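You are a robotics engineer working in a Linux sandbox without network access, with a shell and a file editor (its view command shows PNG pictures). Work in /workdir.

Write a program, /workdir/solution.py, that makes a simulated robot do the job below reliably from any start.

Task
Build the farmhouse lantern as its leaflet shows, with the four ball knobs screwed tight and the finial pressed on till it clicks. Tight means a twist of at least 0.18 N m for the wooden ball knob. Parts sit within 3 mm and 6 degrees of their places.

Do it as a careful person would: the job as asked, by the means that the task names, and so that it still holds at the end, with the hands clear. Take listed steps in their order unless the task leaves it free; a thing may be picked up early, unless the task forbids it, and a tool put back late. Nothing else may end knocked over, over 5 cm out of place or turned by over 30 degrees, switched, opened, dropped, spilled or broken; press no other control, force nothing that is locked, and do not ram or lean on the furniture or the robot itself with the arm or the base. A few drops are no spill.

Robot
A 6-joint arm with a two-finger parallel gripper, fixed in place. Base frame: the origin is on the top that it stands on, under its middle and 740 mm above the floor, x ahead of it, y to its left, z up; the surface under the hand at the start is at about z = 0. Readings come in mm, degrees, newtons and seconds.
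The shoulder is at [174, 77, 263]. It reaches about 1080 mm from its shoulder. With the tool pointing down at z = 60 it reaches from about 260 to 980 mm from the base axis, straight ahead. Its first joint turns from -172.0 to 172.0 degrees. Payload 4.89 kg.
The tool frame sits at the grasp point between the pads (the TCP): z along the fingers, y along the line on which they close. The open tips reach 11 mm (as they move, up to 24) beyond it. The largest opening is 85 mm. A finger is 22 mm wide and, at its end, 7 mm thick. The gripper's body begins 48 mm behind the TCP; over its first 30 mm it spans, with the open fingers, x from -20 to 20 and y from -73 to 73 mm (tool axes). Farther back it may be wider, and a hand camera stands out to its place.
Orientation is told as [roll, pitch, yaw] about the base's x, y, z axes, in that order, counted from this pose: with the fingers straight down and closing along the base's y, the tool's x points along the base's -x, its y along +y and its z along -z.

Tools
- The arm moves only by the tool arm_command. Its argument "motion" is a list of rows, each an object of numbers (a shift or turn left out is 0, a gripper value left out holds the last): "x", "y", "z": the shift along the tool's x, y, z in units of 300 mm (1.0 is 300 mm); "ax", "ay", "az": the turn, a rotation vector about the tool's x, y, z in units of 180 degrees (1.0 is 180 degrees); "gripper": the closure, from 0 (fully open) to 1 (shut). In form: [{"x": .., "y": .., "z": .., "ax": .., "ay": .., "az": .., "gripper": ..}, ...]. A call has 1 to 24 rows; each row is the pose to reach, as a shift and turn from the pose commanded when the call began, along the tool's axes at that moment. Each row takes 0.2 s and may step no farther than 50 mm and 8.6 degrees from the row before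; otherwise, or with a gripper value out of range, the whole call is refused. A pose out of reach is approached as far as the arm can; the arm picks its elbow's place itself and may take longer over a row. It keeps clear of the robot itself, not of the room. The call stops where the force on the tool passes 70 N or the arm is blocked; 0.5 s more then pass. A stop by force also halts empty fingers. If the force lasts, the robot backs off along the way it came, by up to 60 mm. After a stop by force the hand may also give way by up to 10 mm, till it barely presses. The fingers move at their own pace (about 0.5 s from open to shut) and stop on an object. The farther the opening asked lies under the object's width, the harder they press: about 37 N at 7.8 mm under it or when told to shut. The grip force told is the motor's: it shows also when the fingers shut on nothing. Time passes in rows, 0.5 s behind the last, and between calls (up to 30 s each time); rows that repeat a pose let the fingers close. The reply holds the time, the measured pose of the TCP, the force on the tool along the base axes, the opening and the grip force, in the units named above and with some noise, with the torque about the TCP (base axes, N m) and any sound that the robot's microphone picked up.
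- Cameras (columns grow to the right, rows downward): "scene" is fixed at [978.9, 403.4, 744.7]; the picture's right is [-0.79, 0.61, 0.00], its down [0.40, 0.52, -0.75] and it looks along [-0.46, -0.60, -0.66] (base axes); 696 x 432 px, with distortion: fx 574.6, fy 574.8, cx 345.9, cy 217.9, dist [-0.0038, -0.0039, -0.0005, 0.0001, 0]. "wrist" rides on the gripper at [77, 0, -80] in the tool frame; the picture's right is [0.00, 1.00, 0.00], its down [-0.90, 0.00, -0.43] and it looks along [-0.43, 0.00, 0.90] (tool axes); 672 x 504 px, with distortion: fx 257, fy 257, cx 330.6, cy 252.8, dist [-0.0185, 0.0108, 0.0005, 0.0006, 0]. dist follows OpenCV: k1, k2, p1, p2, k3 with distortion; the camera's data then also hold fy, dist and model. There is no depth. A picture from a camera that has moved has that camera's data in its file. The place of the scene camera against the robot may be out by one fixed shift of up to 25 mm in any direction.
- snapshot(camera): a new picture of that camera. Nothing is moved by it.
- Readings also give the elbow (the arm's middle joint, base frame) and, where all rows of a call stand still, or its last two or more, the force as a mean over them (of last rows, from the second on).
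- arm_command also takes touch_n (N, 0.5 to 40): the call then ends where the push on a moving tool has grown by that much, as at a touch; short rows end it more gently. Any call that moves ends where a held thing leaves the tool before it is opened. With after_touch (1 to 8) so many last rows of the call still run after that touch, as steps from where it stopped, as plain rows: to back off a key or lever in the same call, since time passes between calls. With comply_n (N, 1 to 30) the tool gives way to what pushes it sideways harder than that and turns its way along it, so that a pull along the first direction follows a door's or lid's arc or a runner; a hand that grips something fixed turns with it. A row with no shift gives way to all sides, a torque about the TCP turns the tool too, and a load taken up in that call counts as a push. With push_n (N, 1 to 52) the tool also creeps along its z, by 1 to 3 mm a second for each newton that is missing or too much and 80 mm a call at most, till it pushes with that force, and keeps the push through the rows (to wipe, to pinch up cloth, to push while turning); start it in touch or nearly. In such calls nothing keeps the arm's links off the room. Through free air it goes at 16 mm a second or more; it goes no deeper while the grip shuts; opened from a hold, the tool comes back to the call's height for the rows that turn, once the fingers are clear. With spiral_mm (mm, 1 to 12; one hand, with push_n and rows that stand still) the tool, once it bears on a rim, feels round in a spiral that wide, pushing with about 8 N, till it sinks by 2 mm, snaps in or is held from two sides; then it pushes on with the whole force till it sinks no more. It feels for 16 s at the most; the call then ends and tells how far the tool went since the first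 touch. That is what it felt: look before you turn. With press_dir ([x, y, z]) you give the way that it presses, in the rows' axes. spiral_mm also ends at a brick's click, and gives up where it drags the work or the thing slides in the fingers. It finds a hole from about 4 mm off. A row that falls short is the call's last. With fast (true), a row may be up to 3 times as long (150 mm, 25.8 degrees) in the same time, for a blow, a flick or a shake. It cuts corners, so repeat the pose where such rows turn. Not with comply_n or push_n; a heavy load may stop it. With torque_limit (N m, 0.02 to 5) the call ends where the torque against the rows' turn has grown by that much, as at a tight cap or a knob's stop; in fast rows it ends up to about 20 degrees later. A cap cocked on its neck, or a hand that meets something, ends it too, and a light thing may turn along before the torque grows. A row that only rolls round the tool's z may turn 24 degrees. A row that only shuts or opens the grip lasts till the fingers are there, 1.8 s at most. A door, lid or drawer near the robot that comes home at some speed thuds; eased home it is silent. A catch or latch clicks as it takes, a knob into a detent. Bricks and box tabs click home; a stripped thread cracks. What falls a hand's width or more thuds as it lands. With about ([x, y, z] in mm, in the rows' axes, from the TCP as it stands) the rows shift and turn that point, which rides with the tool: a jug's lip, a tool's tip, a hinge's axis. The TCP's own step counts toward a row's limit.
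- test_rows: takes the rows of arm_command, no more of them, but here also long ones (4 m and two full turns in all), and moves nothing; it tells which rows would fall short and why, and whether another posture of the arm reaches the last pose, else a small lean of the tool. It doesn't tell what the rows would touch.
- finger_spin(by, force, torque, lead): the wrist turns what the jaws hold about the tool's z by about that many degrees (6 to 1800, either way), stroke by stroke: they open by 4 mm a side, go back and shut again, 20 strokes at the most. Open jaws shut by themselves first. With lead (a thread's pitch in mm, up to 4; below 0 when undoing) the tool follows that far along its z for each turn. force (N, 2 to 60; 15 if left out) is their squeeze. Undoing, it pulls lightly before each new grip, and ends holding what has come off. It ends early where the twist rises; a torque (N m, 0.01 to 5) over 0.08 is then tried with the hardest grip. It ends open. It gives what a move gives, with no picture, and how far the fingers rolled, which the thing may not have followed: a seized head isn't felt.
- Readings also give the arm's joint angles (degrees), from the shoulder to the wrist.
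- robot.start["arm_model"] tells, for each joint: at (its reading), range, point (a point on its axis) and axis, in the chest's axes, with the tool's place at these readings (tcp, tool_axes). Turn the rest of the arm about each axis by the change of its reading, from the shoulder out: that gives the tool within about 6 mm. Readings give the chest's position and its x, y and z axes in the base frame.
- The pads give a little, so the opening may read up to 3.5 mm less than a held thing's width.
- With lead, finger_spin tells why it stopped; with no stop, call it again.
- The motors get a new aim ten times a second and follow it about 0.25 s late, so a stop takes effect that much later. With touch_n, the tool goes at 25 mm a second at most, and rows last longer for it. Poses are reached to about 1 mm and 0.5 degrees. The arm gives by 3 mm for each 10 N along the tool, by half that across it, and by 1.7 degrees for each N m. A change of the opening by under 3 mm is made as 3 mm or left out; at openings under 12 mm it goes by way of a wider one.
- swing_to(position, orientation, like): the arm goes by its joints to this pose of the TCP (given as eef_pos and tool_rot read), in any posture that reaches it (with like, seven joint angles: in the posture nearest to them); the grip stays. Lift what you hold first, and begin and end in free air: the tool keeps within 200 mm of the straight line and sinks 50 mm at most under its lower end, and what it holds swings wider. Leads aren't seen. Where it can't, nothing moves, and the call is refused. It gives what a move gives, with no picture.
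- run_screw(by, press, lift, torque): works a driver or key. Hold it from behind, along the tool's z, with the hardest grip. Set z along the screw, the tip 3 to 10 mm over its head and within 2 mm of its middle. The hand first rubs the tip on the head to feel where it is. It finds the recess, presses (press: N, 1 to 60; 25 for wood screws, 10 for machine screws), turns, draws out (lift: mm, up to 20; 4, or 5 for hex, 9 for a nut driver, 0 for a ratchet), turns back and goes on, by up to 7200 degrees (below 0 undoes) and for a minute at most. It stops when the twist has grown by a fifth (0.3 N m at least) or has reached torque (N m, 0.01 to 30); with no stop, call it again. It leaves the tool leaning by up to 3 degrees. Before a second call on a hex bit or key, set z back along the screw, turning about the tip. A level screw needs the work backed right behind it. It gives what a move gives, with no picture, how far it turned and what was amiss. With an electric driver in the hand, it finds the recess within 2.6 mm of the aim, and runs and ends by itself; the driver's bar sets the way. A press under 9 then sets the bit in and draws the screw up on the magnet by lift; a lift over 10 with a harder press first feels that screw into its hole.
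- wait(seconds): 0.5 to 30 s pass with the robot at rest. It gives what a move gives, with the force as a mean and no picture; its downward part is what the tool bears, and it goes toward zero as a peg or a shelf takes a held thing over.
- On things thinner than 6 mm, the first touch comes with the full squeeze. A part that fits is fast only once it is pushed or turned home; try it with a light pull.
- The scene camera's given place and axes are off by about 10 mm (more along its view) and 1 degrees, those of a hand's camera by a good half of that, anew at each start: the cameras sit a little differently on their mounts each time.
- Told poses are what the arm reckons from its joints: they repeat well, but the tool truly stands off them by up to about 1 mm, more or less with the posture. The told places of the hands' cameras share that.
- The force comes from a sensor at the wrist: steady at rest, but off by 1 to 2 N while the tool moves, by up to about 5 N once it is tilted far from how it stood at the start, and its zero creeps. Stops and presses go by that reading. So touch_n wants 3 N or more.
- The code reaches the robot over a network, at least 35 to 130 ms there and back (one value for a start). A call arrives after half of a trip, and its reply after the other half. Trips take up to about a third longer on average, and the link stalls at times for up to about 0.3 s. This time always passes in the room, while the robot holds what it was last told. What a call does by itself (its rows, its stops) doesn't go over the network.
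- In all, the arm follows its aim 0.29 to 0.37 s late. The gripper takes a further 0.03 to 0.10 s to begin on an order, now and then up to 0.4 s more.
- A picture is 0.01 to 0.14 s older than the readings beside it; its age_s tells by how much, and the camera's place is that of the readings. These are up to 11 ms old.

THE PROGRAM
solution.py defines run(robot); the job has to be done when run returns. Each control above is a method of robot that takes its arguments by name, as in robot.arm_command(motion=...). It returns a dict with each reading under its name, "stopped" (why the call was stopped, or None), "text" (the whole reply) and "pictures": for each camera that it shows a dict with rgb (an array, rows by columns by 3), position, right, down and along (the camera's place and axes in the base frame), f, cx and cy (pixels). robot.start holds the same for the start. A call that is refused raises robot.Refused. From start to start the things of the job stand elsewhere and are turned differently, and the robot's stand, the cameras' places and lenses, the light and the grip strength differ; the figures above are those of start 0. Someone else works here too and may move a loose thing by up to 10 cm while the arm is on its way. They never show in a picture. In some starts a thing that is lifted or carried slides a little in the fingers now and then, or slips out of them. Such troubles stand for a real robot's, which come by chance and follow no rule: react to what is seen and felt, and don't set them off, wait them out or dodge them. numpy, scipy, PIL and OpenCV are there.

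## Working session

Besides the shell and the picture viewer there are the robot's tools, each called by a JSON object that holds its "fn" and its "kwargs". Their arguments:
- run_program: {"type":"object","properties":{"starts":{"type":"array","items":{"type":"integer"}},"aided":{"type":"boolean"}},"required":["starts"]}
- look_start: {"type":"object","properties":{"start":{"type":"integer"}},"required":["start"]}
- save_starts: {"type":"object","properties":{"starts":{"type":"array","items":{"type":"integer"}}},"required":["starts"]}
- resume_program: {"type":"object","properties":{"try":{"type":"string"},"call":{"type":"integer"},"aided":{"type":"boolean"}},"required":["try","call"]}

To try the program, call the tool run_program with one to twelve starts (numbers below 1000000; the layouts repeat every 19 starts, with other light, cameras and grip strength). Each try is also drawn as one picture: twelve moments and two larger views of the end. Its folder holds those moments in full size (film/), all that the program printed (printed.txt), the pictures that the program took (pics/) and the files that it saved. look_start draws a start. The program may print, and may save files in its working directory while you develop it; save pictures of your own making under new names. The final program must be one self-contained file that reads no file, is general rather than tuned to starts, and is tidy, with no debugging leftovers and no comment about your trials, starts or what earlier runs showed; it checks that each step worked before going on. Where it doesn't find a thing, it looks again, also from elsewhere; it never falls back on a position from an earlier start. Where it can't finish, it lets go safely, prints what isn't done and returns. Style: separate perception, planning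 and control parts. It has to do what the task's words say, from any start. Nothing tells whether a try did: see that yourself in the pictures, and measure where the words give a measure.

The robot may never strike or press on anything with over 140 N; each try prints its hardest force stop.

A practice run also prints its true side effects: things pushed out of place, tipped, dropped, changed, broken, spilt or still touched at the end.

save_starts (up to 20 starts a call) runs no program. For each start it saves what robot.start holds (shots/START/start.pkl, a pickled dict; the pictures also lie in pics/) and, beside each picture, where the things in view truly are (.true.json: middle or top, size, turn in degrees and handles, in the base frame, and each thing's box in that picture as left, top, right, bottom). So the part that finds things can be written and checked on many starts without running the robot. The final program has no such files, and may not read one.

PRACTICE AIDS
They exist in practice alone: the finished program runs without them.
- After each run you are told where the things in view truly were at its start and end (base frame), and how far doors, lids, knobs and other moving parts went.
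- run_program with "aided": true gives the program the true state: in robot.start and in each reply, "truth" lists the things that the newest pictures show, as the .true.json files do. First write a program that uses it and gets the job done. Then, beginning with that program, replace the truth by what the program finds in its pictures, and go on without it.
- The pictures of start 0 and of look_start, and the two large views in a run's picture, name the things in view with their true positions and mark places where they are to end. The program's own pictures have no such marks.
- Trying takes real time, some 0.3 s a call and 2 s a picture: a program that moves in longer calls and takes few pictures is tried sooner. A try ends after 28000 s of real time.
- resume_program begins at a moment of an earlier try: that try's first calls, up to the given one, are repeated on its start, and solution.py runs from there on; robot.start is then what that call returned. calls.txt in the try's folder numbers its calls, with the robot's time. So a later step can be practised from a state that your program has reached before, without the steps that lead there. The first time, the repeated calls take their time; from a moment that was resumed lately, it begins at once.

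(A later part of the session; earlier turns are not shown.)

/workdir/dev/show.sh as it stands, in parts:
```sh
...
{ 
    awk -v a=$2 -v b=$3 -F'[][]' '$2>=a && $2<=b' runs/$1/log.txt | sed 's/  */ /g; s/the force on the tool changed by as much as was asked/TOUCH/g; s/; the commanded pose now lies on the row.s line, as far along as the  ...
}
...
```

{"fn": "run_program", "kwargs": {"starts": [1,2,3,4,9,10,13,16,18,7]}}

```text
start 1: the program ran to its end; ended at 1061 s after 745 calls; force stops 0; side effects: none; picture: runs/032_start1/film.png
truly, at the start (base frame, mm): slate lantern base middle [429.0, -255.0, 98.0], turned -180.0 degrees; candle cup middle [557.0, -430.0, 20.0], turned -153.0 degrees; flameless candle middle [388.0, -440.0, 51.0], turned 45.0 degrees; lantern rail middle [244.0, -170.0, 16.0], turned -178.0 degrees; lantern rail middle [762.0, -121.0, 15.0], turned 81.0 degrees; lantern rail middle [268.0, -212.0, 16.0], turned -3.0 degrees; lantern rail middle [611.0, -166.0, 16.0], turned 160.0 degrees; white spindle middle [277.0, -455.0, 49.0], turned -44.0 degrees; white spindle middle [691.0, -413.0, 49.0], turned -123.0 degrees; white spindle middle [185.0, -452.0, 49.0], turned 64.0 degrees; white spindle middle [468.0, -360.0, 49.0], turned 29.0 degrees; lantern rail middle [244.0, -284.0, 16.0], turned -180.0 degrees; lantern rail middle [614.0, -283.0, 16.0], turned 176.0 degrees; lantern rail middle [244.0, -341.0, 16.0], turned 179.0 degrees; lantern rail middle [614.0, -340.0, 16.0], turned 175.0 degrees; lantern roof middle [63.0, -365.0, 37.0], turned 53.0 degrees
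truly, at the end (base frame, mm): slate lantern base middle [429.0, -254.0, 98.0], turned -180.0 degrees; candle cup middle [429.0, -255.0, 42.0], turned -152.0 degrees; flameless candle middle [429.0, -254.0, 85.0], turned 45.0 degrees; lantern rail middle [243.0, -184.0, 16.0], turned 178.0 degrees; lantern rail middle [379.0, -255.0, 146.0], turned 90.0 degrees; lantern rail middle [223.0, -158.0, 22.0], turned -2.0 degrees; lantern rail middle [622.0, -158.0, 16.0], turned 118.0 degrees; white spindle middle [379.0, -305.0, 99.0], turned -44.0 degrees; white spindle middle [378.0, -204.0, 99.0], turned -121.0 degrees; white spindle middle [479.0, -305.0, 99.0], turned 65.0 degrees; white spindle middle [478.0, -204.0, 99.0], turned 29.0 degrees; lantern rail middle [429.0, -305.0, 38.0], turned -180.0 degrees; lantern rail middle [430.0, -205.0, 38.0], turned -180.0 degrees; lantern rail middle [479.0, -255.0, 52.0], turned 90.0 degrees; lantern rail middle [379.0, -255.0, 52.0], turned 90.0 degrees; lantern roof middle [63.0, -365.0, 37.0], turned 53.0 degrees
Trouble with part 10: the spindle slipped out of the fingers.
DROP 86
Trouble with part 11: the rail slipped out of the fingers.
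DROP 56
Trouble with part 12: the rail slipped out of the fingers.
Trouble with part 12: the fingers met something on the way to the rail.
Trouble with part 12: the fingers met something on the way to the rail.
Trouble with part 12: the fingers met something on the way to the rail.
Trouble with part 12: the fingers met something on the way to the rail.
Trouble with part 12: the fingers met something on the way to the rail.
Trouble with part 12: the fingers met something on the way to the rail.
Trouble with part 12: the fingers met something on the way to the rail.
Trouble with part 12: the fingers met something on the way to the rail.
Trouble with part 12: the fingers met something on the way to the rail.
Stopped because the fingers met something on the way to the rail. Not done: rail, rail, rail, roof, knob, knob, knob, knob, finial.

start 2: the program ran to its end; ended at 1461 s after 1056 calls; force stops 0; side effects: none; picture: runs/032_start2/film.png
truly, at the start (base frame, mm): slate lantern base middle [418.0, -205.0, 98.0], turned -70.0 degrees; candle cup middle [467.0, -437.0, 20.0], turned -4.0 degrees; flameless candle middle [436.0, -359.0, 51.0], turned 79.0 degrees; lantern rail middle [245.0, -170.0, 16.0], turned -178.0 degrees; lantern rail middle [647.0, -148.0, 16.0], turned 42.0 degrees; lantern rail middle [245.0, -227.0, 16.0], turned -179.0 degrees; lantern rail middle [615.0, -227.0, 16.0], turned 177.0 degrees; white spindle middle [314.0, -403.0, 49.0], turned 13.0 degrees; white spindle middle [680.0, -420.0, 49.0], turned -152.0 degrees; white spindle middle [237.0, -456.0, 49.0], turned 154.0 degrees; white spindle middle [588.0, -455.0, 49.0], turned -20.0 degrees; lantern rail middle [245.0, -284.0, 16.0], turned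 -180.0 degrees; lantern rail middle [615.0, -284.0, 16.0], turned 176.0 degrees; lantern rail middle [245.0, -341.0, 16.0], turned 179.0 degrees; lantern rail middle [615.0, -341.0, 16.0], turned 175.0 degrees; lantern roof middle [27.0, -400.0, 37.0], turned 83.0 degrees
truly, at the end (base frame, mm): slate lantern base middle [418.0, -205.0, 98.0], turned -70.0 degrees; candle cup middle [418.0, -206.0, 42.0], turned 1.0 degrees; flameless candle middle [417.0, -205.0, 85.0], turned 99.0 degrees; lantern rail middle [465.0, -188.0, 146.0], turned 110.0 degrees; lantern rail middle [401.0, -158.0, 160.0], turned -160.0 degrees; lantern rail middle [401.0, -158.0, 38.0], turned -160.0 degrees; lantern rail middle [505.0, -179.0, 48.0], turned -17.0 degrees; white spindle middle [481.0, -235.0, 99.0], turned -141.0 degrees; white spindle middle [388.0, -270.0, 99.0], turned 121.0 degrees; white spindle middle [448.0, -140.0, 99.0], turned 152.0 degrees; white spindle middle [353.0, -175.0, 99.0], turned -15.0 degrees; lantern rail middle [434.0, -253.0, 38.0], turned -160.0 degrees; lantern rail middle [370.0, -222.0, 52.0], turned -70.0 degrees; lantern rail middle [464.0, -188.0, 52.0], turned 110.0 degrees; lantern rail middle [371.0, -222.0, 146.0], turned 110.0 degrees; lantern roof middle [27.0, -400.0, 37.0], turned 83.0 degrees
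DROP 74
Trouble with part 7: the spindle slipped out of the fingers.
DROP 79
Trouble with part 8: the spindle slipped out of the fingers.
Trouble with part 9: something is in the way of setting the spindle down.
DROP 101
Trouble with part 9: the spindle slipped out of the fingers.
DROP 82
Trouble with part 10: the spindle slipped out of the fingers.
DROP 53
Trouble with part 11: the rail slipped out of the fingers.
Trouble with part 11: the fingers met something on the way to the rail.
Trouble with part 12: the fingers met something on the way to the rail.
DROP 103
Trouble with part 12: the rail slipped out of the fingers.
un
    builder.build()
    ~~~~~~~~~~~~~^^
  File "solution.py", line 2129, in build
    self.do_step(step)
    ~~~~~~~~~~~~^^^^^^
  File "solution.py", line 2110, in do_step
    self.advance(step)
    ~~~~~~~~~~~~^^^^^^
  File "solution.py", line 2086, in advance
    self.fetch(step)
    ~~~~~~~~~~^^^^^^
  File "solution.py", line 1952, in fetch
    part = self.room.threaded or self.find(step)
                                 ~~~~~~~~~^^^^^^
  File "solution.py", line 2244, in _fnd
    raise RuntimeError('lost %s at %d' % (step.shape.name, len(self.room.built)))
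RuntimeError: lost rail at 13

start 3: the program ran to its end; ended at 678 s after 497 calls; force stops 0; side effects: none; picture: runs/032_start3/film.png
truly, at the start (base frame, mm): slate lantern base middle [456.0, -186.0, 98.0], turned -93.0 degrees; candle cup middle [495.0, -402.0, 20.0], turned -73.0 degrees; flameless candle middle [384.0, -410.0, 51.0], turned -180.0 degrees; lantern rail middle [274.0, -113.0, 7.0], turned -4.0 degrees; lantern rail middle [613.0, -228.0, 16.0], turned -93.0 degrees; lantern rail middle [263.0, -195.0, 16.0], turned -143.0 degrees; lantern rail middle [602.0, -34.0, 7.0], turned 176.0 degrees; white spindle middle [319.0, -417.0, 49.0], turned 8.0 degrees; white spindle middle [603.0, -395.0, 49.0], turned 69.0 degrees; white spindle middle [137.0, -299.0, 49.0], turned 129.0 degrees; white spindle middle [632.0, -461.0, 49.0], turned -17.0 degrees; lantern rail middle [244.0, -284.0, 16.0], turned -180.0 degrees; lantern rail middle [418.0, -316.0, 16.0], turned 11.0 degrees; lantern rail middle [244.0, -341.0, 16.0], turned 179.0 degrees; lantern rail middle [689.0, -374.0, 16.0], turned -85.0 degrees; lantern roof middle [52.0, -421.0, 37.0], turned -157.0 degrees
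truly, at the end (base frame, mm): slate lantern base middle [456.0, -186.0, 98.0], turned -93.0 degrees; candle cup middle [456.0, -186.0, 42.0], turned -77.0 degrees; flameless candle middle [456.0, -185.0, 85.0], turned -169.0 degrees; lantern rail middle [274.0, -113.0, 7.0], turned -4.0 degrees; lantern rail middle [407.0, -183.0, 38.0], turned -93.0 degrees; lantern rail middle [263.0, -195.0, 16.0], turned -143.0 degrees; lantern rail middle [459.0, -136.0, 52.0], turned 176.0 degrees; white spindle middle [408.0, -133.0, 99.0], turned 5.0 degrees; white spindle middle [403.0, -232.0, 99.0], turned 62.0 degrees; white spindle middle [361.0, -274.0, 21.0], turned 47.0 degrees; white spindle middle [503.0, -239.0, 99.0], turned -20.0 degrees; lantern rail middle [453.0, -235.0, 52.0], turned 176.0 degrees; lantern rail middle [418.0, -316.0, 16.0], turned 11.0 degrees; lantern rail middle [244.0, -341.0, 16.0], turned 179.0 degrees; lantern rail middle [506.0, -189.0, 38.0], turned -93.0 degrees; lantern roof middle [52.0, -421.0, 37.0], turned -157.0 degrees
DROP 102
Trouble with part 9: the spindle slipped out of the fingers.
Trouble with part 10: the hand can't get at the spindle.
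Trouble with part 10: the hand can't get at the spindle.
Trouble with part 10: the hand can't get at the spindle.
Trouble with part 10: the hand can't get at the spindle.
Trouble with part 10: the hand can't get at the spindle.
Trouble with part 10: the hand can't get at the spindle.
Trouble with part 10: the hand can't get at the spindle.
Trouble with part 10: the hand can't get at the spindle.
Trouble with part 10: the hand can't get at the spindle.
Trouble with part 10: the hand can't get at the spindle.
Stopped because the hand can't get at the spindle. Not done: spindle, rail, rail, rail, rail, roof, knob, knob, knob, knob, finial.

start 4: the program ran to its end; ended at 162 s after 112 calls; force stops 0; side effects: none; picture: runs/032_start4/film.png
truly, at the start (base frame, mm): slate lantern base middle [437.0, -246.0, 98.0], turned -180.0 degrees; candle cup middle [482.0, -401.0, 20.0], turned -180.0 degrees; flameless candle middle [392.0, -401.0, 51.0], turned -180.0 degrees; lantern rail middle [286.0, -122.0, 16.0], turned 39.0 degrees; lantern rail middle [756.0, -172.0, 16.0], turned -3.0 degrees; lantern rail middle [274.0, -216.0, 16.0], turned 5.0 degrees; lantern rail middle [622.0, -217.0, 16.0], turned 177.0 degrees; white spindle middle [322.0, -435.0, 49.0], turned -54.0 degrees; white spindle middle [552.0, -442.0, 49.0], turned -51.0 degrees; white spindle middle [228.0, -455.0, 49.0], turned 74.0 degrees; white spindle middle [653.0, -450.0, 49.0], turned 111.0 degrees; lantern rail middle [97.0, -318.0, 16.0], turned -16.0 degrees; lantern rail middle [622.0, -274.0, 16.0], turned 176.0 degrees; lantern rail middle [247.0, -371.0, 16.0], turned 177.0 degrees; lantern rail middle [662.0, -357.0, 16.0], turned -137.0 degrees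; lantern roof middle [84.0, -439.0, 37.0], turned 90.0 degrees
truly, at the end (base frame, mm): slate lantern base middle [437.0, -246.0, 98.0], turned -180.0 degrees; candle cup middle [470.0, -407.0, 20.0], turned -175.0 degrees; flameless candle middle [392.0, -401.0, 51.0], turned -180.0 degrees; lantern rail middle [286.0, -122.0, 16.0], turned 39.0 degrees; lantern rail middle [756.0, -172.0, 16.0], turned -3.0 degrees; lantern rail middle [274.0, -216.0, 16.0], turned 5.0 degrees; lantern rail middle [622.0, -217.0, 16.0], turned 177.0 degrees; white spindle middle [322.0, -435.0, 49.0], turned -54.0 degrees; white spindle middle [552.0, -442.0, 49.0], turned -51.0 degrees; white spindle middle [228.0, -455.0, 49.0], turned 74.0 degrees; white spindle middle [653.0, -450.0, 49.0], turned 111.0 degrees; lantern rail middle [97.0, -318.0, 16.0], turned -16.0 degrees; lantern rail middle [622.0, -274.0, 16.0], turned 176.0 degrees; lantern rail middle [247.0, -371.0, 16.0], turned 177.0 degrees; lantern rail middle [662.0, -357.0, 16.0], turned -137.0 degrees; lantern roof middle [84.0, -439.0, 37.0], turned 90.0 degrees
DROP 63
Trouble with part 1: the cup slipped out of the fingers.
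 run
    builder.build()
    ~~~~~~~~~~~~~^^
  File "solution.py", line 2129, in build
    self.do_step(step)
    ~~~~~~~~~~~~^^^^^^
  File "solution.py", line 2110, in do_step
    self.advance(step)
    ~~~~~~~~~~~~^^^^^^
  File "solution.py", line 2086, in advance
    self.fetch(step)
    ~~~~~~~~~~^^^^^^
  File "solution.py", line 1952, in fetch
    part = self.room.threaded or self.find(step)
                                 ~~~~~~~~~^^^^^^
  File "solution.py", line 2244, in _fnd
    raise RuntimeError('lost %s at %d' % (step.shape.name, len(self.room.built)))
RuntimeError: lost cup at 0

start 9: the program ran to its end; ended at 637 s after 437 calls; force stops 0; side effects: none; picture: runs/032_start9/film.png
truly, at the start (base frame, mm): slate lantern base middle [430.0, -255.0, 98.0], turned 180.0 degrees; candle cup middle [475.0, -410.0, 20.0], turned -180.0 degrees; flameless candle middle [398.0, -420.0, 51.0], turned 20.0 degrees; lantern rail middle [245.0, -170.0, 16.0], turned -178.0 degrees; lantern rail middle [723.0, -45.0, 7.0], turned -4.0 degrees; lantern rail middle [245.0, -227.0, 16.0], turned -179.0 degrees; lantern rail middle [615.0, -227.0, 16.0], turned 177.0 degrees; white spindle middle [278.0, -455.0, 49.0], turned -42.0 degrees; white spindle middle [565.0, -420.0, 49.0], turned 180.0 degrees; white spindle middle [106.0, -448.0, 49.0], turned 67.0 degrees; white spindle middle [683.0, -417.0, 49.0], turned -143.0 degrees; lantern rail middle [245.0, -284.0, 16.0], turned 180.0 degrees; lantern rail middle [615.0, -284.0, 16.0], turned 176.0 degrees; lantern rail middle [202.0, -333.0, 16.0], turned -9.0 degrees; lantern rail middle [615.0, -341.0, 16.0], turned 175.0 degrees; lantern roof middle [-9.0, -362.0, 36.0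], turned -12.0 degrees
truly, at the end (base frame, mm): slate lantern base middle [430.0, -255.0, 98.0], turned -180.0 degrees; candle cup middle [430.0, -255.0, 42.0], turned 150.0 degrees; flameless candle middle [431.0, -255.0, 85.0], turned 21.0 degrees; lantern rail middle [430.0, -205.0, 160.0], turned 180.0 degrees; lantern rail middle [380.0, -255.0, 146.0], turned -90.0 degrees; lantern rail middle [430.0, -305.0, 38.0], turned -180.0 degrees; lantern rail middle [380.0, -254.0, 52.0], turned 90.0 degrees; white spindle middle [380.0, -305.0, 99.0], turned -42.0 degrees; white spindle middle [480.0, -204.0, 99.0], turned -180.0 degrees; white spindle middle [480.0, -304.0, 99.0], turned 67.0 degrees; white spindle middle [380.0, -204.0, 99.0], turned -143.0 degrees; lantern rail middle [480.0, -255.0, 146.0], turned 90.0 degrees; lantern rail middle [429.0, -204.0, 38.0], turned 180.0 degrees; lantern rail middle [348.0, -265.0, 53.0], turned 3.0 degrees; lantern rail middle [480.0, -254.0, 52.0], turned 90.0 degrees; lantern roof middle [-9.0, -362.0, 36.0], turned -12.0 degrees
DROP 75
Trouble with part 13: the rail slipped out of the fingers.
un
    builder.build()
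    ~~~~~~~~~~~~~^^
  File "solution.py", line 2129, in build
    self.do_step(step)
    ~~~~~~~~~~~~^^^^^^
  File "solution.py", line 2110, in do_step
    self.advance(step)
    ~~~~~~~~~~~~^^^^^^
  File "solution.py", line 2086, in advance
    self.fetch(step)
    ~~~~~~~~~~^^^^^^
  File "solution.py", line 1952, in fetch
    part = self.room.threaded or self.find(step)
                                 ~~~~~~~~~^^^^^^
  File "solution.py", line 2244, in _fnd
    raise RuntimeError('lost %s at %d' % (step.shape.name, len(self.room.built)))
RuntimeError: lost rail at 13

start 10: the program ran to its end; ended at 590 s after 381 calls; force stops 0; side effects: none; picture: runs/032_start10/film.png
truly, at the start (base frame, mm): slate lantern base middle [429.0, -254.0, 98.0], turned -180.0 degrees; candle cup middle [457.0, -381.0, 20.0], turned 12.0 degrees; flameless candle middle [384.0, -409.0, 51.0], turned -180.0 degrees; lantern rail middle [318.0, -105.0, 13.0], turned 136.0 degrees; lantern rail middle [594.0, -160.0, 16.0], turned 4.0 degrees; lantern rail middle [244.0, -227.0, 16.0], turned -179.0 degrees; lantern rail middle [614.0, -226.0, 16.0], turned 177.0 degrees; white spindle middle [276.0, -451.0, 49.0], turned -9.0 degrees; white spindle middle [545.0, -389.0, 49.0], turned -151.0 degrees; white spindle middle [198.0, -428.0, 49.0], turned 155.0 degrees; white spindle middle [599.0, -459.0, 49.0], turned 14.0 degrees; lantern rail middle [244.0, -284.0, 16.0], turned -180.0 degrees; lantern rail middle [614.0, -283.0, 16.0], turned 176.0 degrees; lantern rail middle [244.0, -341.0, 16.0], turned 179.0 degrees; lantern rail middle [649.0, -375.0, 16.0], turned -146.0 degrees; lantern roof middle [51.0, -356.0, 37.0], turned -50.0 degrees
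truly, at the end (base frame, mm): slate lantern base middle [429.0, -254.0, 98.0], turned -180.0 degrees; candle cup middle [428.0, -255.0, 42.0], turned 27.0 degrees; flameless candle middle [429.0, -255.0, 85.0], turned -164.0 degrees; lantern rail middle [318.0, -105.0, 13.0], turned 136.0 degrees; lantern rail middle [594.0, -160.0, 16.0], turned 4.0 degrees; lantern rail middle [244.0, -227.0, 16.0], turned -179.0 degrees; lantern rail middle [614.0, -226.0, 16.0], turned 177.0 degrees; white spindle middle [276.0, -451.0, 49.0], turned -9.0 degrees; white spindle middle [545.0, -389.0, 49.0], turned -151.0 degrees; white spindle middle [198.0, -428.0, 49.0], turned 155.0 degrees; white spindle middle [599.0, -459.0, 49.0], turned 14.0 degrees; lantern rail middle [429.0, -204.0, 52.0], turned -180.0 degrees; lantern rail middle [492.0, -229.0, 38.0], turned 153.0 degrees; lantern rail middle [244.0, -341.0, 16.0], turned 179.0 degrees; lantern rail middle [649.0, -375.0, 16.0], turned -146.0 degrees; lantern roof middle [51.0, -356.0, 37.0], turned -50.0 degrees
DROP 60
Trouble with part 3: the rail slipped out of the fingers.
Trouble with part 3: the rail is not firmly on its seat.
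Trouble with part 3: the rail is not firmly on its seat.
Trouble with part 3: the rail is not firmly on its seat.
Trouble with part 3: the rail is not firmly on its seat.
Trouble with part 3: the rail is not firmly on its seat.
Trouble with part 3: the rail is not firmly on its seat.
Trouble with part 3: the rail is not firmly on its seat.
Trouble with part 3: the rail is not firmly on its seat.
Trouble with part 3: the rail is not firmly on its seat.
Stopped because the rail is not firmly on its seat. Not done: rail, rail, rail, rail, spindle, spindle, spindle, spindle, rail, rail, rail, rail, roof, knob, knob, knob, knob, finial.

start 13: the program ran to its end; ended at 877 s after 627 calls; force stops 0; side effects: none; picture: runs/032_start13/film.png
truly, at the start (base frame, mm): slate lantern base middle [444.0, -186.0, 98.0], turned 11.0 degrees; candle cup middle [494.0, -418.0, 20.0], turned 5.0 degrees; flameless candle middle [402.0, -383.0, 51.0], turned 22.0 degrees; lantern rail middle [244.0, -170.0, 16.0], turned -178.0 degrees; lantern rail middle [614.0, -169.0, 16.0], turned 178.0 degrees; lantern rail middle [244.0, -227.0, 16.0], turned -179.0 degrees; lantern rail middle [614.0, -226.0, 16.0], turned 177.0 degrees; white spindle middle [332.0, -395.0, 49.0], turned -125.0 degrees; white spindle middle [561.0, -440.0, 49.0], turned 35.0 degrees; white spindle middle [197.0, -442.0, 49.0], turned 103.0 degrees; white spindle middle [505.0, -326.0, 49.0], turned 99.0 degrees; lantern rail middle [244.0, -284.0, 16.0], turned -180.0 degrees; lantern rail middle [614.0, -283.0, 16.0], turned 176.0 degrees; lantern rail middle [244.0, -341.0, 16.0], turned 179.0 degrees; lantern rail middle [614.0, -340.0, 16.0], turned 175.0 degrees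; lantern roof middle [49.0, -415.0, 37.0], turned 76.0 degrees
truly, at the end (base frame, mm): slate lantern base middle [443.0, -186.0, 98.0], turned 11.0 degrees; candle cup middle [443.0, -186.0, 42.0], turned 1.0 degrees; flameless candle middle [443.0, -186.0, 85.0], turned 17.0 degrees; lantern rail middle [434.0, -137.0, 160.0], turned -170.0 degrees; lantern rail middle [435.0, -137.0, 38.0], turned -169.0 degrees; lantern rail middle [453.0, -235.0, 160.0], turned -169.0 degrees; lantern rail middle [395.0, -195.0, 146.0], turned 101.0 degrees; white spindle middle [385.0, -147.0, 99.0], turned -135.0 degrees; white spindle middle [403.0, -244.0, 99.0], turned 30.0 degrees; white spindle middle [483.0, -129.0, 99.0], turned 99.0 degrees; white spindle middle [501.0, -226.0, 99.0], turned 94.0 degrees; lantern rail middle [394.0, -196.0, 52.0], turned 100.0 degrees; lantern rail middle [452.0, -236.0, 38.0], turned -169.0 degrees; lantern rail middle [492.0, -178.0, 146.0], turned 101.0 degrees; lantern rail middle [492.0, -178.0, 52.0], turned 101.0 degrees; lantern roof middle [424.0, -302.0, 81.0], turned 96.0 degrees
Trouble with part 7: the spindle slipped out of the fingers.
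DROP 88
Trouble with part 13: the rail slipped out of the fingers.
Trouble with part 14: the rail is not gripped where it should be.
DROP 90
Trouble with part 15: the roof slipped out of the fingers.
un
    builder.build()
    ~~~~~~~~~~~~~^^
  File "solution.py", line 2129, in build
    self.do_step(step)
    ~~~~~~~~~~~~^^^^^^
  File "solution.py", line 2110, in do_step
    self.advance(step)
    ~~~~~~~~~~~~^^^^^^
  File "solution.py", line 2086, in advance
    self.fetch(step)
    ~~~~~~~~~~^^^^^^
  File "solution.py", line 1952, in fetch
    part = self.room.threaded or self.find(step)
                                 ~~~~~~~~~^^^^^^
  File "solution.py", line 2244, in _fnd
    raise RuntimeError('lost %s at %d' % (step.shape.name, len(self.room.built)))
RuntimeError: lost roof at 14

start 16: the program ran to its end; ended at 792 s after 562 calls; force stops 0; side effects: none; picture: runs/032_start16/film.png
truly, at the start (base frame, mm): slate lantern base middle [430.0, -255.0, 98.0], turned 180.0 degrees; candle cup middle [475.0, -410.0, 20.0], turned 180.0 degrees; flameless candle middle [358.0, -448.0, 51.0], turned 2.0 degrees; lantern rail middle [245.0, -170.0, 16.0], turned -178.0 degrees; lantern rail middle [576.0, -160.0, 16.0], turned 141.0 degrees; lantern rail middle [291.0, -115.0, 12.0], turned 179.0 degrees; lantern rail middle [758.0, -114.0, 14.0], turned -88.0 degrees; white spindle middle [346.0, -379.0, 49.0], turned 36.0 degrees; white spindle middle [587.0, -427.0, 49.0], turned 139.0 degrees; white spindle middle [247.0, -426.0, 49.0], turned 68.0 degrees; white spindle middle [416.0, -444.0, 49.0], turned -12.0 degrees; lantern rail middle [245.0, -284.0, 16.0], turned 180.0 degrees; lantern rail middle [615.0, -284.0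, 16.0], turned 176.0 degrees; lantern rail middle [245.0, -341.0, 16.0], turned 179.0 degrees; lantern rail middle [615.0, -341.0, 16.0], turned 175.0 degrees; lantern roof middle [60.0, -396.0, 37.0], turned 164.0 degrees
truly, at the end (base frame, mm): slate lantern base middle [430.0, -255.0, 98.0], turned 180.0 degrees; candle cup middle [430.0, -255.0, 42.0], turned -180.0 degrees; flameless candle middle [430.0, -255.0, 85.0], turned -52.0 degrees; lantern rail middle [245.0, -170.0, 16.0], turned -178.0 degrees; lantern rail middle [480.0, -255.0, 52.0], turned 90.0 degrees; lantern rail middle [291.0, -115.0, 12.0], turned 179.0 degrees; lantern rail middle [758.0, -114.0, 14.0], turned -88.0 degrees; white spindle middle [480.0, -205.0, 99.0], turned 36.0 degrees; white spindle middle [379.0, -305.0, 99.0], turned 139.0 degrees; white spindle middle [379.0, -205.0, 99.0], turned 68.0 degrees; white spindle middle [464.0, -482.0, 12.0], turned 90.0 degrees; lantern rail middle [431.0, -304.0, 38.0], turned -180.0 degrees; lantern rail middle [430.0, -205.0, 38.0], turned -180.0 degrees; lantern rail middle [380.0, -255.0, 52.0], turned 90.0 degrees; lantern rail middle [540.0, -298.0, 29.0], turned -51.0 degrees; lantern roof middle [60.0, -396.0, 37.0], turned 164.0 degrees
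DROP 66
Trouble with part 2: the candle slipped out of the fingers.
DROP 110
Trouble with part 6: the rail slipped out of the fingers.
Trouble with part 10: the hand can't get at the spindle.
Trouble with part 10: the hand can't get at the spindle.
Trouble with part 10: the hand can't get at the spindle.
Trouble with part 10: the hand can't get at the spindle.
Trouble with part 10: the hand can't get at the spindle.
Trouble with part 10: the hand can't get at the spindle.
Trouble with part 10: the hand can't get at the spindle.
Trouble with part 10: the hand can't get at the spindle.
Trouble with part 10: the hand can't get at the spindle.
Trouble with part 10: the hand can't get at the spindle.
Stopped because the hand can't get at the spindle. Not done: spindle, rail, rail, rail, rail, roof, knob, knob, knob, knob, finial.

start 18: the program ran to its end; ended at 484 s after 342 calls; force stops 0; side effects: none; picture: runs/032_start18/film.png
truly, at the start (base frame, mm): slate lantern base middle [429.0, -255.0, 98.0], turned -180.0 degrees; candle cup middle [486.0, -415.0, 20.0], turned 65.0 degrees; flameless candle middle [391.0, -383.0, 51.0], turned 134.0 degrees; lantern rail middle [265.0, -107.0, 14.0], turned 86.0 degrees; lantern rail middle [614.0, -169.0, 16.0], turned 178.0 degrees; lantern rail middle [244.0, -227.0, 16.0], turned -179.0 degrees; lantern rail middle [611.0, -92.0, 7.0], turned 13.0 degrees; white spindle middle [294.0, -420.0, 49.0], turned -180.0 degrees; white spindle middle [680.0, -396.0, 49.0], turned 110.0 degrees; white spindle middle [236.0, -461.0, 49.0], turned 68.0 degrees; white spindle middle [619.0, -443.0, 49.0], turned -46.0 degrees; lantern rail middle [244.0, -284.0, 16.0], turned -180.0 degrees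; lantern rail middle [614.0, -283.0, 16.0], turned 176.0 degrees; lantern rail middle [244.0, -341.0, 16.0], turned 179.0 degrees; lantern rail middle [614.0, -340.0, 16.0], turned 175.0 degrees; lantern roof middle [51.0, -396.0, 37.0], turned 18.0 degrees
truly, at the end (base frame, mm): slate lantern base middle [429.0, -255.0, 98.0], turned -180.0 degrees; candle cup middle [429.0, -255.0, 42.0], turned 49.0 degrees; flameless candle middle [429.0, -254.0, 85.0], turned 119.0 degrees; lantern rail middle [265.0, -107.0, 14.0], turned 86.0 degrees; lantern rail middle [614.0, -169.0, 16.0], turned 178.0 degrees; lantern rail middle [244.0, -227.0, 16.0], turned -179.0 degrees; lantern rail middle [611.0, -92.0, 7.0], turned 13.0 degrees; white spindle middle [380.0, -353.0, 49.0], turned -179.0 degrees; white spindle middle [479.0, -205.0, 99.0], turned 109.0 degrees; white spindle middle [312.0, -285.0, 21.0], turned 77.0 degrees; white spindle middle [378.0, -204.0, 99.0], turned -46.0 degrees; lantern rail middle [429.0, -205.0, 38.0], turned 180.0 degrees; lantern rail middle [429.0, -305.0, 38.0], turned 180.0 degrees; lantern rail middle [378.0, -254.0, 52.0], turned 90.0 degrees; lantern rail middle [479.0, -255.0, 52.0], turned 90.0 degrees; lantern roof middle [51.0, -396.0, 37.0], turned 18.0 degrees
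DROP 75
Trouble with part 7: the spindle slipped out of the fingers.
DROP 67
Trouble with part 8: the spindle slipped out of the fingers.

    builder.build()
    ~~~~~~~~~~~~~^^
  File "solution.py", line 2129, in build
    self.do_step(step)
    ~~~~~~~~~~~~^^^^^^
  File "solution.py", line 2110, in do_step
    self.advance(step)
    ~~~~~~~~~~~~^^^^^^
  File "solution.py", line 2086, in advance
    self.fetch(step)
    ~~~~~~~~~~^^^^^^
  File "solution.py", line 1952, in fetch
    part = self.room.threaded or self.find(step)
                                 ~~~~~~~~~^^^^^^
  File "solution.py", line 2244, in _fnd
    raise RuntimeError('lost %s at %d' % (step.shape.name, len(self.room.built)))
RuntimeError: lost spindle at 8

start 7: the program ran to its end; ended at 855 s after 573 calls; force stops 0; side effects: none; picture: runs/032_start7/film.png
truly, at the start (base frame, mm): slate lantern base middle [419.0, -163.0, 97.0], turned -175.0 degrees; candle cup middle [475.0, -410.0, 20.0], turned 180.0 degrees; flameless candle middle [596.0, -277.0, 51.0], turned 102.0 degrees; lantern rail middle [245.0, -170.0, 16.0], turned -178.0 degrees; lantern rail middle [609.0, -91.0, 13.0], turned 105.0 degrees; lantern rail middle [245.0, -227.0, 16.0], turned -179.0 degrees; lantern rail middle [720.0, -206.0, 16.0], turned -174.0 degrees; white spindle middle [362.0, -283.0, 49.0], turned 36.0 degrees; white spindle middle [557.0, -468.0, 49.0], turned -93.0 degrees; white spindle middle [179.0, -385.0, 49.0], turned 86.0 degrees; white spindle middle [580.0, -389.0, 49.0], turned -74.0 degrees; lantern rail middle [250.0, -276.0, 16.0], turned -10.0 degrees; lantern rail middle [436.0, -333.0, 16.0], turned -6.0 degrees; lantern rail middle [245.0, -341.0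, 16.0], turned 179.0 degrees; lantern rail middle [615.0, -341.0, 16.0], turned 175.0 degrees; lantern roof middle [56.0, -348.0, 37.0], turned -147.0 degrees
truly, at the end (base frame, mm): slate lantern base middle [419.0, -163.0, 97.0], turned -175.0 degrees; candle cup middle [419.0, -164.0, 41.0], turned -176.0 degrees; flameless candle middle [419.0, -162.0, 84.0], turned 106.0 degrees; lantern rail middle [245.0, -170.0, 16.0], turned -178.0 degrees; lantern rail middle [415.0, -114.0, 36.0], turned 5.0 degrees; lantern rail middle [245.0, -227.0, 16.0], turned -179.0 degrees; lantern rail middle [720.0, -206.0, 16.0], turned -174.0 degrees; white spindle middle [362.0, -283.0, 49.0], turned 36.0 degrees; white spindle middle [557.0, -468.0, 49.0], turned -93.0 degrees; white spindle middle [179.0, -385.0, 49.0], turned 86.0 degrees; white spindle middle [580.0, -389.0, 49.0], turned -74.0 degrees; lantern rail middle [250.0, -276.0, 16.0], turned -10.0 degrees; lantern rail middle [437.0, -230.0, 39.0], turned 6.0 degrees; lantern rail middle [424.0, -213.0, 52.0], turned -175.0 degrees; lantern rail middle [615.0, -341.0, 16.0], turned 175.0 degrees; lantern roof middle [56.0, -348.0, 37.0], turned -147.0 degrees
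DROP 66
Trouble with part 1: the cup slipped out of the fingers.
DROP 37
Trouble with part 3: the rail slipped out of the fingers.
Trouble with part 3: the rail was missed.
Trouble with part 4: the rail is not firmly on its seat.
Trouble with part 4: the rail is not firmly on its seat.
Trouble with part 4: the rail is not firmly on its seat.
Trouble with part 4: the rail is not firmly on its seat.
Trouble with part 4: the rail is not firmly on its seat.
Trouble with part 4: the rail is not firmly on its seat.
Trouble with part 4: the rail is not firmly on its seat.
Trouble with part 4: the rail is not firmly on its seat.
Trouble with part 4: the rail is not firmly on its seat.
Trouble with part 4: the rail is not firmly on its seat.
Stopped because the rail is not firmly on its seat. Not done: rail, rail, rail, spindle, spindle, spindle, spindle, rail, rail, rail, rail, roof, knob, knob, knob, knob, finial.
```

```bash
cd /workdir; ls runs/032_start2/film | tail -4; python - <<'E'
import cv2,glob,numpy as np
ims=[]
for s in (1,2,3,4,9,10,13,16,18,7):
    f=cv2.imread(f'/workdir/runs/032_start{s}/film.png')
    im=cv2.imread(sorted(glob.glob(f'/workdir/runs/032_start{s}/film/*'))[-1])
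    ims.append((s,sorted(glob.glob(f'/workdir/runs/032_start{s}/film/*'))[-3:],im.shape))
print(ims[0])
E
```

```text
08_883s.png
09_1034s.png
10_1279s.png
11_1461s.png
(1, ['/workdir/runs/032_start1/film/09_817s.png', '/workdir/runs/032_start1/film/10_909s.png', '/workdir/runs/032_start1/film/11_1061s.png'], (400, 640, 3))
```

```bash
cd /workdir && python - <<'E'
import cv2,glob,numpy as np
ims=[]
for s in (1,2,3,4,9,10,13,16,18,7):
    im=cv2.imread(sorted(glob.glob(f'/workdir/runs/032_start{s}/film/*'))[-1])
    im=cv2.resize(im[110:330,190:480],None,fx=1.3,fy=1.3,interpolation=cv2.INTER_CUBIC)
    cv2.putText(im,str(s),(5,25),0,0.8,(0,0,255),2); ims.append(im)
ims+= [ims[0]*0]*2
cv2.imwrite('v/a.png',np.vstack([np.hstack(ims[k:k+4]) for k in (0,4,8)]))
E
```

```text
(no output)
```

View /workdir/v/a.png

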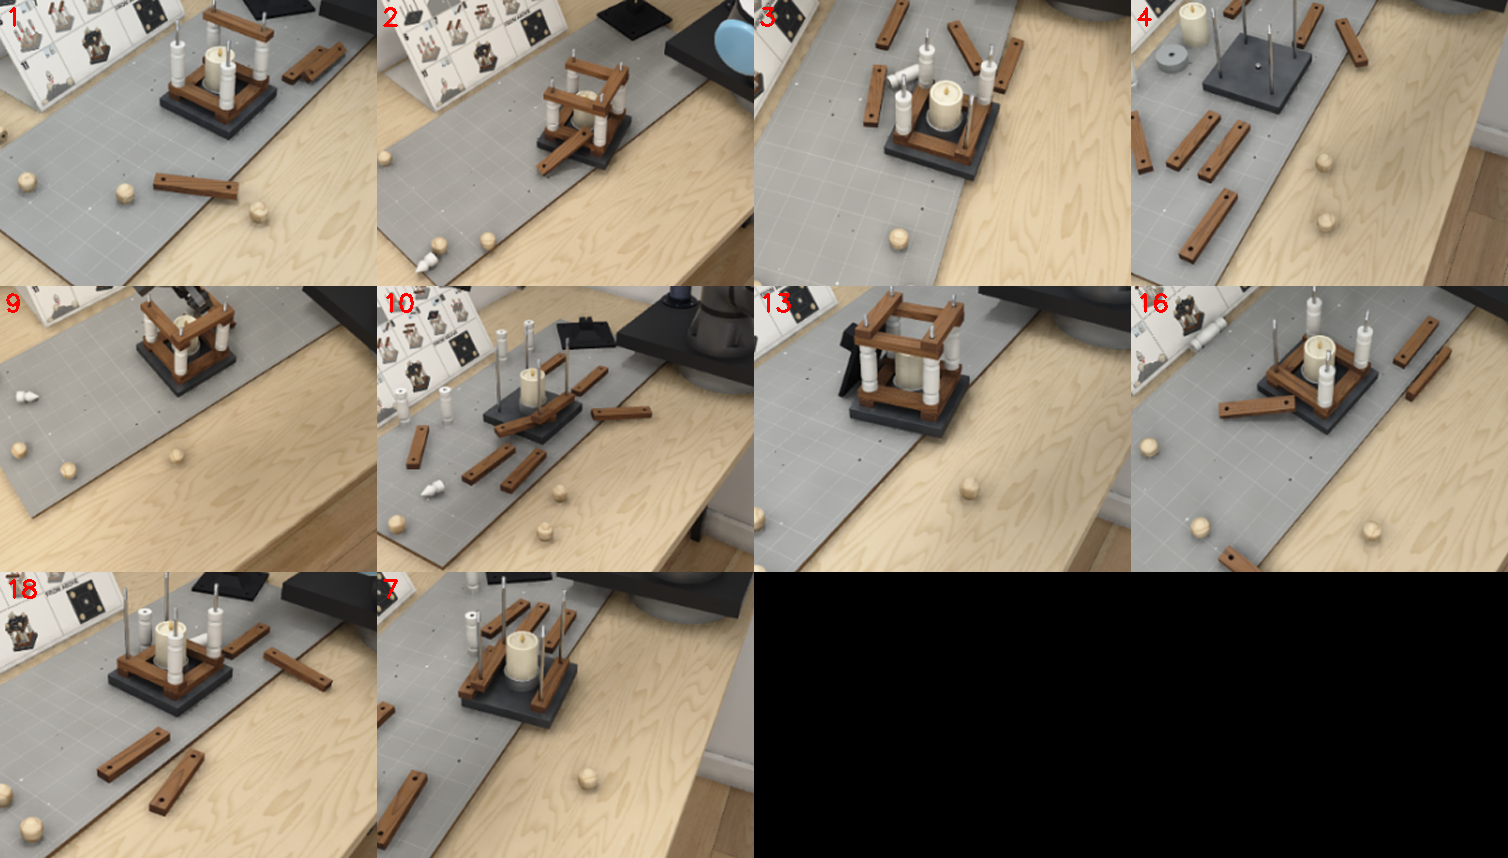

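```bash
cd /workdir && for s in 18 3 16; do echo == $s; grep -E "TROUBLE|DROP|examine|look about|plan|tow" runs/032_start$s/log.txt | sed 's/  */ /g' | cut -c1-200 | awk '/DROP/{f=1} f' | awk '/spindle|DROP/' | head -$((s==16?0:16)); done; grep -E "TROUBLE|DROP|examine|look about" runs/032_start16/log.txt | sed 's/  */ /g' | cut -c1-200 | grep "DROP\|spindle" | head -12; ls runs/032_start{18,3,16}/ck*
```

```text
== 18
[191] DROP at 75.39 [ 425. -297.8 295. ] ['heard: thud']
[192] TROUBLE the spindle slipped out of the fingers
[219] examine spindle [ 679.9 -396.3 49.4] tilt 0.0 hd -0.0 sc 0.79 -> spindle [ 680.3 -396.7 49.1] tilt 0.0 hd -0.0 sc 0.71 2
[219] plan spindle [ 680.3 -396.7 49.1] tilt 0.0 hd -0.0 sc 0.71 merit 14 lean 0 None
[243] examine spindle [ 236.1 -460.6 49.4] tilt 0.0 hd -0.0 sc 0.76 -> spindle [ 236.1 -460.9 49. ] tilt 0.0 hd -0.0 sc 0.73 2
[243] plan spindle [ 236.1 -460.9 49. ] tilt 0.0 hd -0.0 sc 0.73 merit 14 lean 0 None
[253] DROP at 66.97 [ 372.1 -237.7 295.6] ['heard: thud']
[254] TROUBLE the spindle slipped out of the fingers
[281] examine spindle [ 618.9 -443.2 49.3] tilt 0.0 hd 0.0 sc 0.71 -> spindle [ 619.3 -443.2 49.3] tilt 0.0 hd 0.0 sc 0.73 2
[281] plan spindle [ 619.3 -443.2 49.3] tilt 0.0 hd 0.0 sc 0.73 merit 14 lean 0 None
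[311] look about [ 619.29 -443.2 0. ] ['spindle [ 558.4 -513.3 11.8] tilt 87.8 hd 178.7 sc 0.41', 'spindle [ 483. -513. 11.6] tilt 89.8 hd -0.2 sc 0.31']
== 3
[238] DROP at 102.01 [ 465.6 -262. 294.8] ['heard: thud']
[239] TROUBLE the spindle slipped out of the fingers
[263] look about [ 465.4 -261.8 0. ] ['spindle [ 358.3 -262.1 9.1] tilt 85.3 hd 141.2 sc 0.50']
[269] examine spindle [ 632.1 -461.8 49.3] tilt 0.0 hd 0.0 sc 0.67 -> spindle [ 632.1 -461.6 48.8] tilt 0.0 hd 0.0 sc 0.63 2
[269] plan spindle [ 632.1 -461.6 48.8] tilt 0.0 hd 0.0 sc 0.63 merit 14 lean 0 None
[293] examine spindle [ 358.3 -262.1 9.1] tilt 85.3 hd 141.2 sc 0.50 -> spindle [ 358.4 -265.8 8.9] tilt 81.3 hd 140.4 sc 0.41 2
[305] look about [ 369.91 -271.5 0. ] ['spindle [ 360.8 -274.6 20.5] tilt 89.9 hd -42.9 sc 0.78']
[314] examine spindle [ 360.8 -274.6 20.5] tilt 89.9 hd -42.9 sc 0.78 -> spindle [ 360.9 -274.4 20.9] tilt 89.7 hd -43.0 sc 0.81 3
[314] TROUBLE the hand can't get at the spindle
[334] examine spindle [ 360.9 -274.4 20.9] tilt 89.7 hd -43.0 sc 0.81 -> spindle [ 360.7 -274.5 20.9] tilt 90.0 hd -43.0 sc 0.82 2
[334] TROUBLE the hand can't get at the spindle
[354] examine spindle [ 360.7 -274.5 20.9] tilt 90.0 hd -43.0 sc 0.82 -> spindle [ 360.9 -274.6 20.6] tilt 89.2 hd -43.4 sc 0.82 2
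[354] TROUBLE the hand can't get at the spindle
[374] examine spindle [ 360.9 -274.6 20.6] tilt 89.2 hd -43.4 sc 0.82 -> spindle [ 361. -274.5 20.5] tilt 89.0 hd -43.5 sc 0.81 2
[374] TROUBLE the hand can't get at the spindle
[394] examine spindle [ 361. -274.5 20.5] tilt 89.0 hd -43.5 sc 0.81 -> spindle [ 361. -274.5 20.6] tilt 89.2 hd -43.4 sc 0.82 2
== 16
[69] DROP at 65.61 [ 424.9 -286.4 273.6] ['heard: thud']
[103] examine spindle [ 246.5 -425.7 49.7] tilt 0.0 hd 0.0 sc 0.79 -> spindle [ 246.9 -425.7 49.8] tilt 0.0 hd 0.0 sc 0.58 4
[103] examine spindle [ 415.7 -443.8 49.3] tilt 0.0 hd 0.0 sc 0.65 -> spindle [ 411.2 -452. 45.4] tilt 7.9 hd 96.7 sc 0.23 4
[103] examine spindle [ 345.4 -379.3 49.3] tilt 0.0 hd 0.0 sc 0.72 -> spindle [ 345.8 -378.8 49.4] tilt 0.0 hd 0.0 sc 0.61 4
[103] look about [ 358.32 -447.56 0. ] ['candle [ 398.7 -411.1 34.4] tilt 89.3 hd -94.2 sc 0.75', 'spindle [ 463.3 -482.5 11.6] tilt 89.8 hd -0.5 sc 0.69']
[241] DROP at 109.62 [ 526. -295.6 234.6] ['heard: thud']
[277] examine spindle [ 586.6 -427. 49.3] tilt 0.0 hd 0.0 sc 0.70 -> spindle [ 587.2 -427.1 49.1] tilt 0.0 hd 0.0 sc 0.53 3
[307] examine spindle [ 345.8 -378.8 49.4] tilt 0.0 hd 0.0 sc 0.61 -> spindle [ 346.1 -379. 49.2] tilt 0.0 hd 0.0 sc 0.68 2
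[331] examine spindle [ 246.9 -425.7 49.8] tilt 0.0 hd 0.0 sc 0.58 -> spindle [ 246.9 -425.9 49.3] tilt 0.0 hd 0.0 sc 0.73 2
[355] examine spindle [ 587.2 -427.1 49.1] tilt 0.0 hd 0.0 sc 0.53 -> spindle [ 587. -426.9 49.5] tilt 0.0 hd 0.0 sc 0.72 2
[379] examine spindle [ 463.3 -482.5 11.6] tilt 89.8 hd -0.5 sc 0.69 -> spindle [ 463.6 -482.7 11.7] tilt 89.3 hd 179.6 sc 0.80 2
[379] TROUBLE the hand can't get at the spindle
runs/032_start16/ck.pkl
runs/032_start16/ck029.pkl
runs/032_start16/ck053.pkl
runs/032_start16/ck149.pkl
runs/032_start16/ck173.pkl
runs/032_start16/ck197.pkl
runs/032_start16/ck222.pkl
runs/032_start16/ck301.pkl
runs/032_start16/ck325.pkl
runs/032_start16/ck349.pkl
runs/032_start16/ck373.pkl
runs/032_start18/ck.pkl
runs/032_start18/ck029.pkl
runs/032_start18/ck053.pkl
runs/032_start18/ck077.pkl
runs/032_start18/ck101.pkl
runs/032_start18/ck125.pkl
runs/032_start18/ck151.pkl
runs/032_start18/ck175.pkl
runs/032_start18/ck237.pkl
runs/032_start18/ck299.pkl
runs/032_start18/ck341.pkl
runs/032_start3/ck.pkl
runs/032_start3/ck029.pkl
runs/032_start3/ck053.pkl
runs/032_start3/ck077.pkl
runs/032_start3/ck101.pkl
runs/032_start3/ck125.pkl
runs/032_start3/ck149.pkl
runs/032_start3/ck173.pkl
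runs/032_start3/ck198.pkl
runs/032_start3/ck222.pkl
runs/032_start3/ck287.pkl
```

```bash
cd /workdir && cp -r src src_bak10; for s in 1 2 9 10 13 16 7; do echo == $s; grep -E "TROUBLE|DROP|look about|=====" runs/032_start$s/log.txt | sed 's/  */ /g' | cut -c1-170 | awk '/=====/{h=$0; next} /DROP/{f=1; print h} f && !/TROUBLE/' | tail -n 7 | head -$((s==2||s==13?7:6)); done
```

```text
== 1
[508] look about [ 243.81 -173.67 0. ] ['rail [ 222.8 -149.3 8.9] tilt 83.7 hd -91.6 sc 0.37']
[545] look about [ 243.72 -179.14 0. ] ['rail [ 223. -150.5 9.1] tilt 84.0 hd -92.2 sc 0.36']
[582] look about [ 243.68 -180.57 0. ] ['rail [ 223.3 -151.9 9.1] tilt 83.6 hd -91.8 sc 0.36']
[619] look about [ 244.04 -182.48 0. ] ['rail [ 223.4 -151.6 8.8] tilt 84.9 hd -92.2 sc 0.36']
[656] look about [ 243.76 -182.48 0. ] ['rail [ 223.2 -151.9 9.8] tilt 83.1 hd -91.9 sc 0.38']
[694] look about [ 244.03 -182.61 0. ] []
== 2
[847] look about [ 615.59 -227.36 0. ] []
[809] ===== 11 rail [ 50. -0. 130.] clock 1153.2
[865] DROP at 102.69 [ 514.3 -224.9 235.3] ['heard: thud']
[889] look about [ 417.78 -205.53 0. ] []
[901] look about [ 514.3 -224.8 0. ] ['rail [ 585.4 -255.3 20.9] tilt 89.4 hd -46.7 sc 0.73']
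[985] look about [ 652. -297.5 0. ] ['rail [ 660.4 -292.5 16.3] tilt 0.3 hd 120.7 sc 0.76', 'rail [ 502.4 -180. 25.7] tilt 6.6 hd 165.7 sc 0.43']
[1025] look about [ 660.07 -292.66 0. ] []
== 9
[329] ===== 12 rail [ 0. 50. 144.] clock 514.1
[346] DROP at 74.89 [ 382.1 -232.6 234.6] 
[370] look about [ 430.82 -254.73 0. ] []
[370] look about [ 381.9 -232.8 0. ] []
[406] look about [ 245.71 -170.09 0. ] []
== 10
[79] ===== 2 rail [ 0. 50. 22.] clock 136.6
[98] DROP at 60.39 [ 458.5 -243.3 235.2] 
[122] look about [ 428.24 -254.41 0. ] []
[122] look about [ 458.6 -243.3 0. ] []
== 13
[479] look about [ 243.41 -169.92 0. ] ['rail [ 315.7 -222.7 17.7] tilt 1.1 hd 0.6 sc 0.45']
[522] look about [ 315.39 -219.87 0. ] []
[546] ===== 14 roof [ 0. 0. 158.] clock 791.6
[562] DROP at 90.47 [ 447.3 -244.9 261.7] ['heard: thud']
[584] look about [ 442.96 -186.41 0. ] []
[584] look about [ 447.3 -245.1 0. ] []
[596] look about [ 48.53 -414.68 0. ] []
== 16
[91] look about [ 429.6 -254.98 0. ] []
[91] look about [ 424.9 -286.6 0. ] []
[103] look about [ 358.32 -447.56 0. ] ['candle [ 398.7 -411.1 34.4] tilt 89.3 hd -94.2 sc 0.75', 'spindle [ 463.3 -482.5 11.6] tilt 89.8 hd -0.5 sc 0.69']
[222] ===== 5 rail [50. -0. 36.] clock 334.5
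[241] DROP at 109.62 [ 526. -295.6 234.6] ['heard: thud']
[265] look about [ 429.7 -254.91 0. ] []
== 7
[93] look about [ 435.5 -190.2 0. ] ['cup [ 463.2 -252.1 22.6] tilt 7.6 hd -170.5 sc 0.38']
[105] look about [ 475.04 -410.44 0. ] ['cup [ 463.4 -251.3 24. ] tilt 12.9 hd -91.7 sc 0.49']
[175] ===== 2 rail [ 0. 50. 22.] clock 264.8
[194] DROP at 37.42 [ 425.5 -167. 235.1] ['heard: thud']
[218] look about [ 419.32 -162.49 0. ] []
[218] look about [ 425.4 -167. 0. ] []
```

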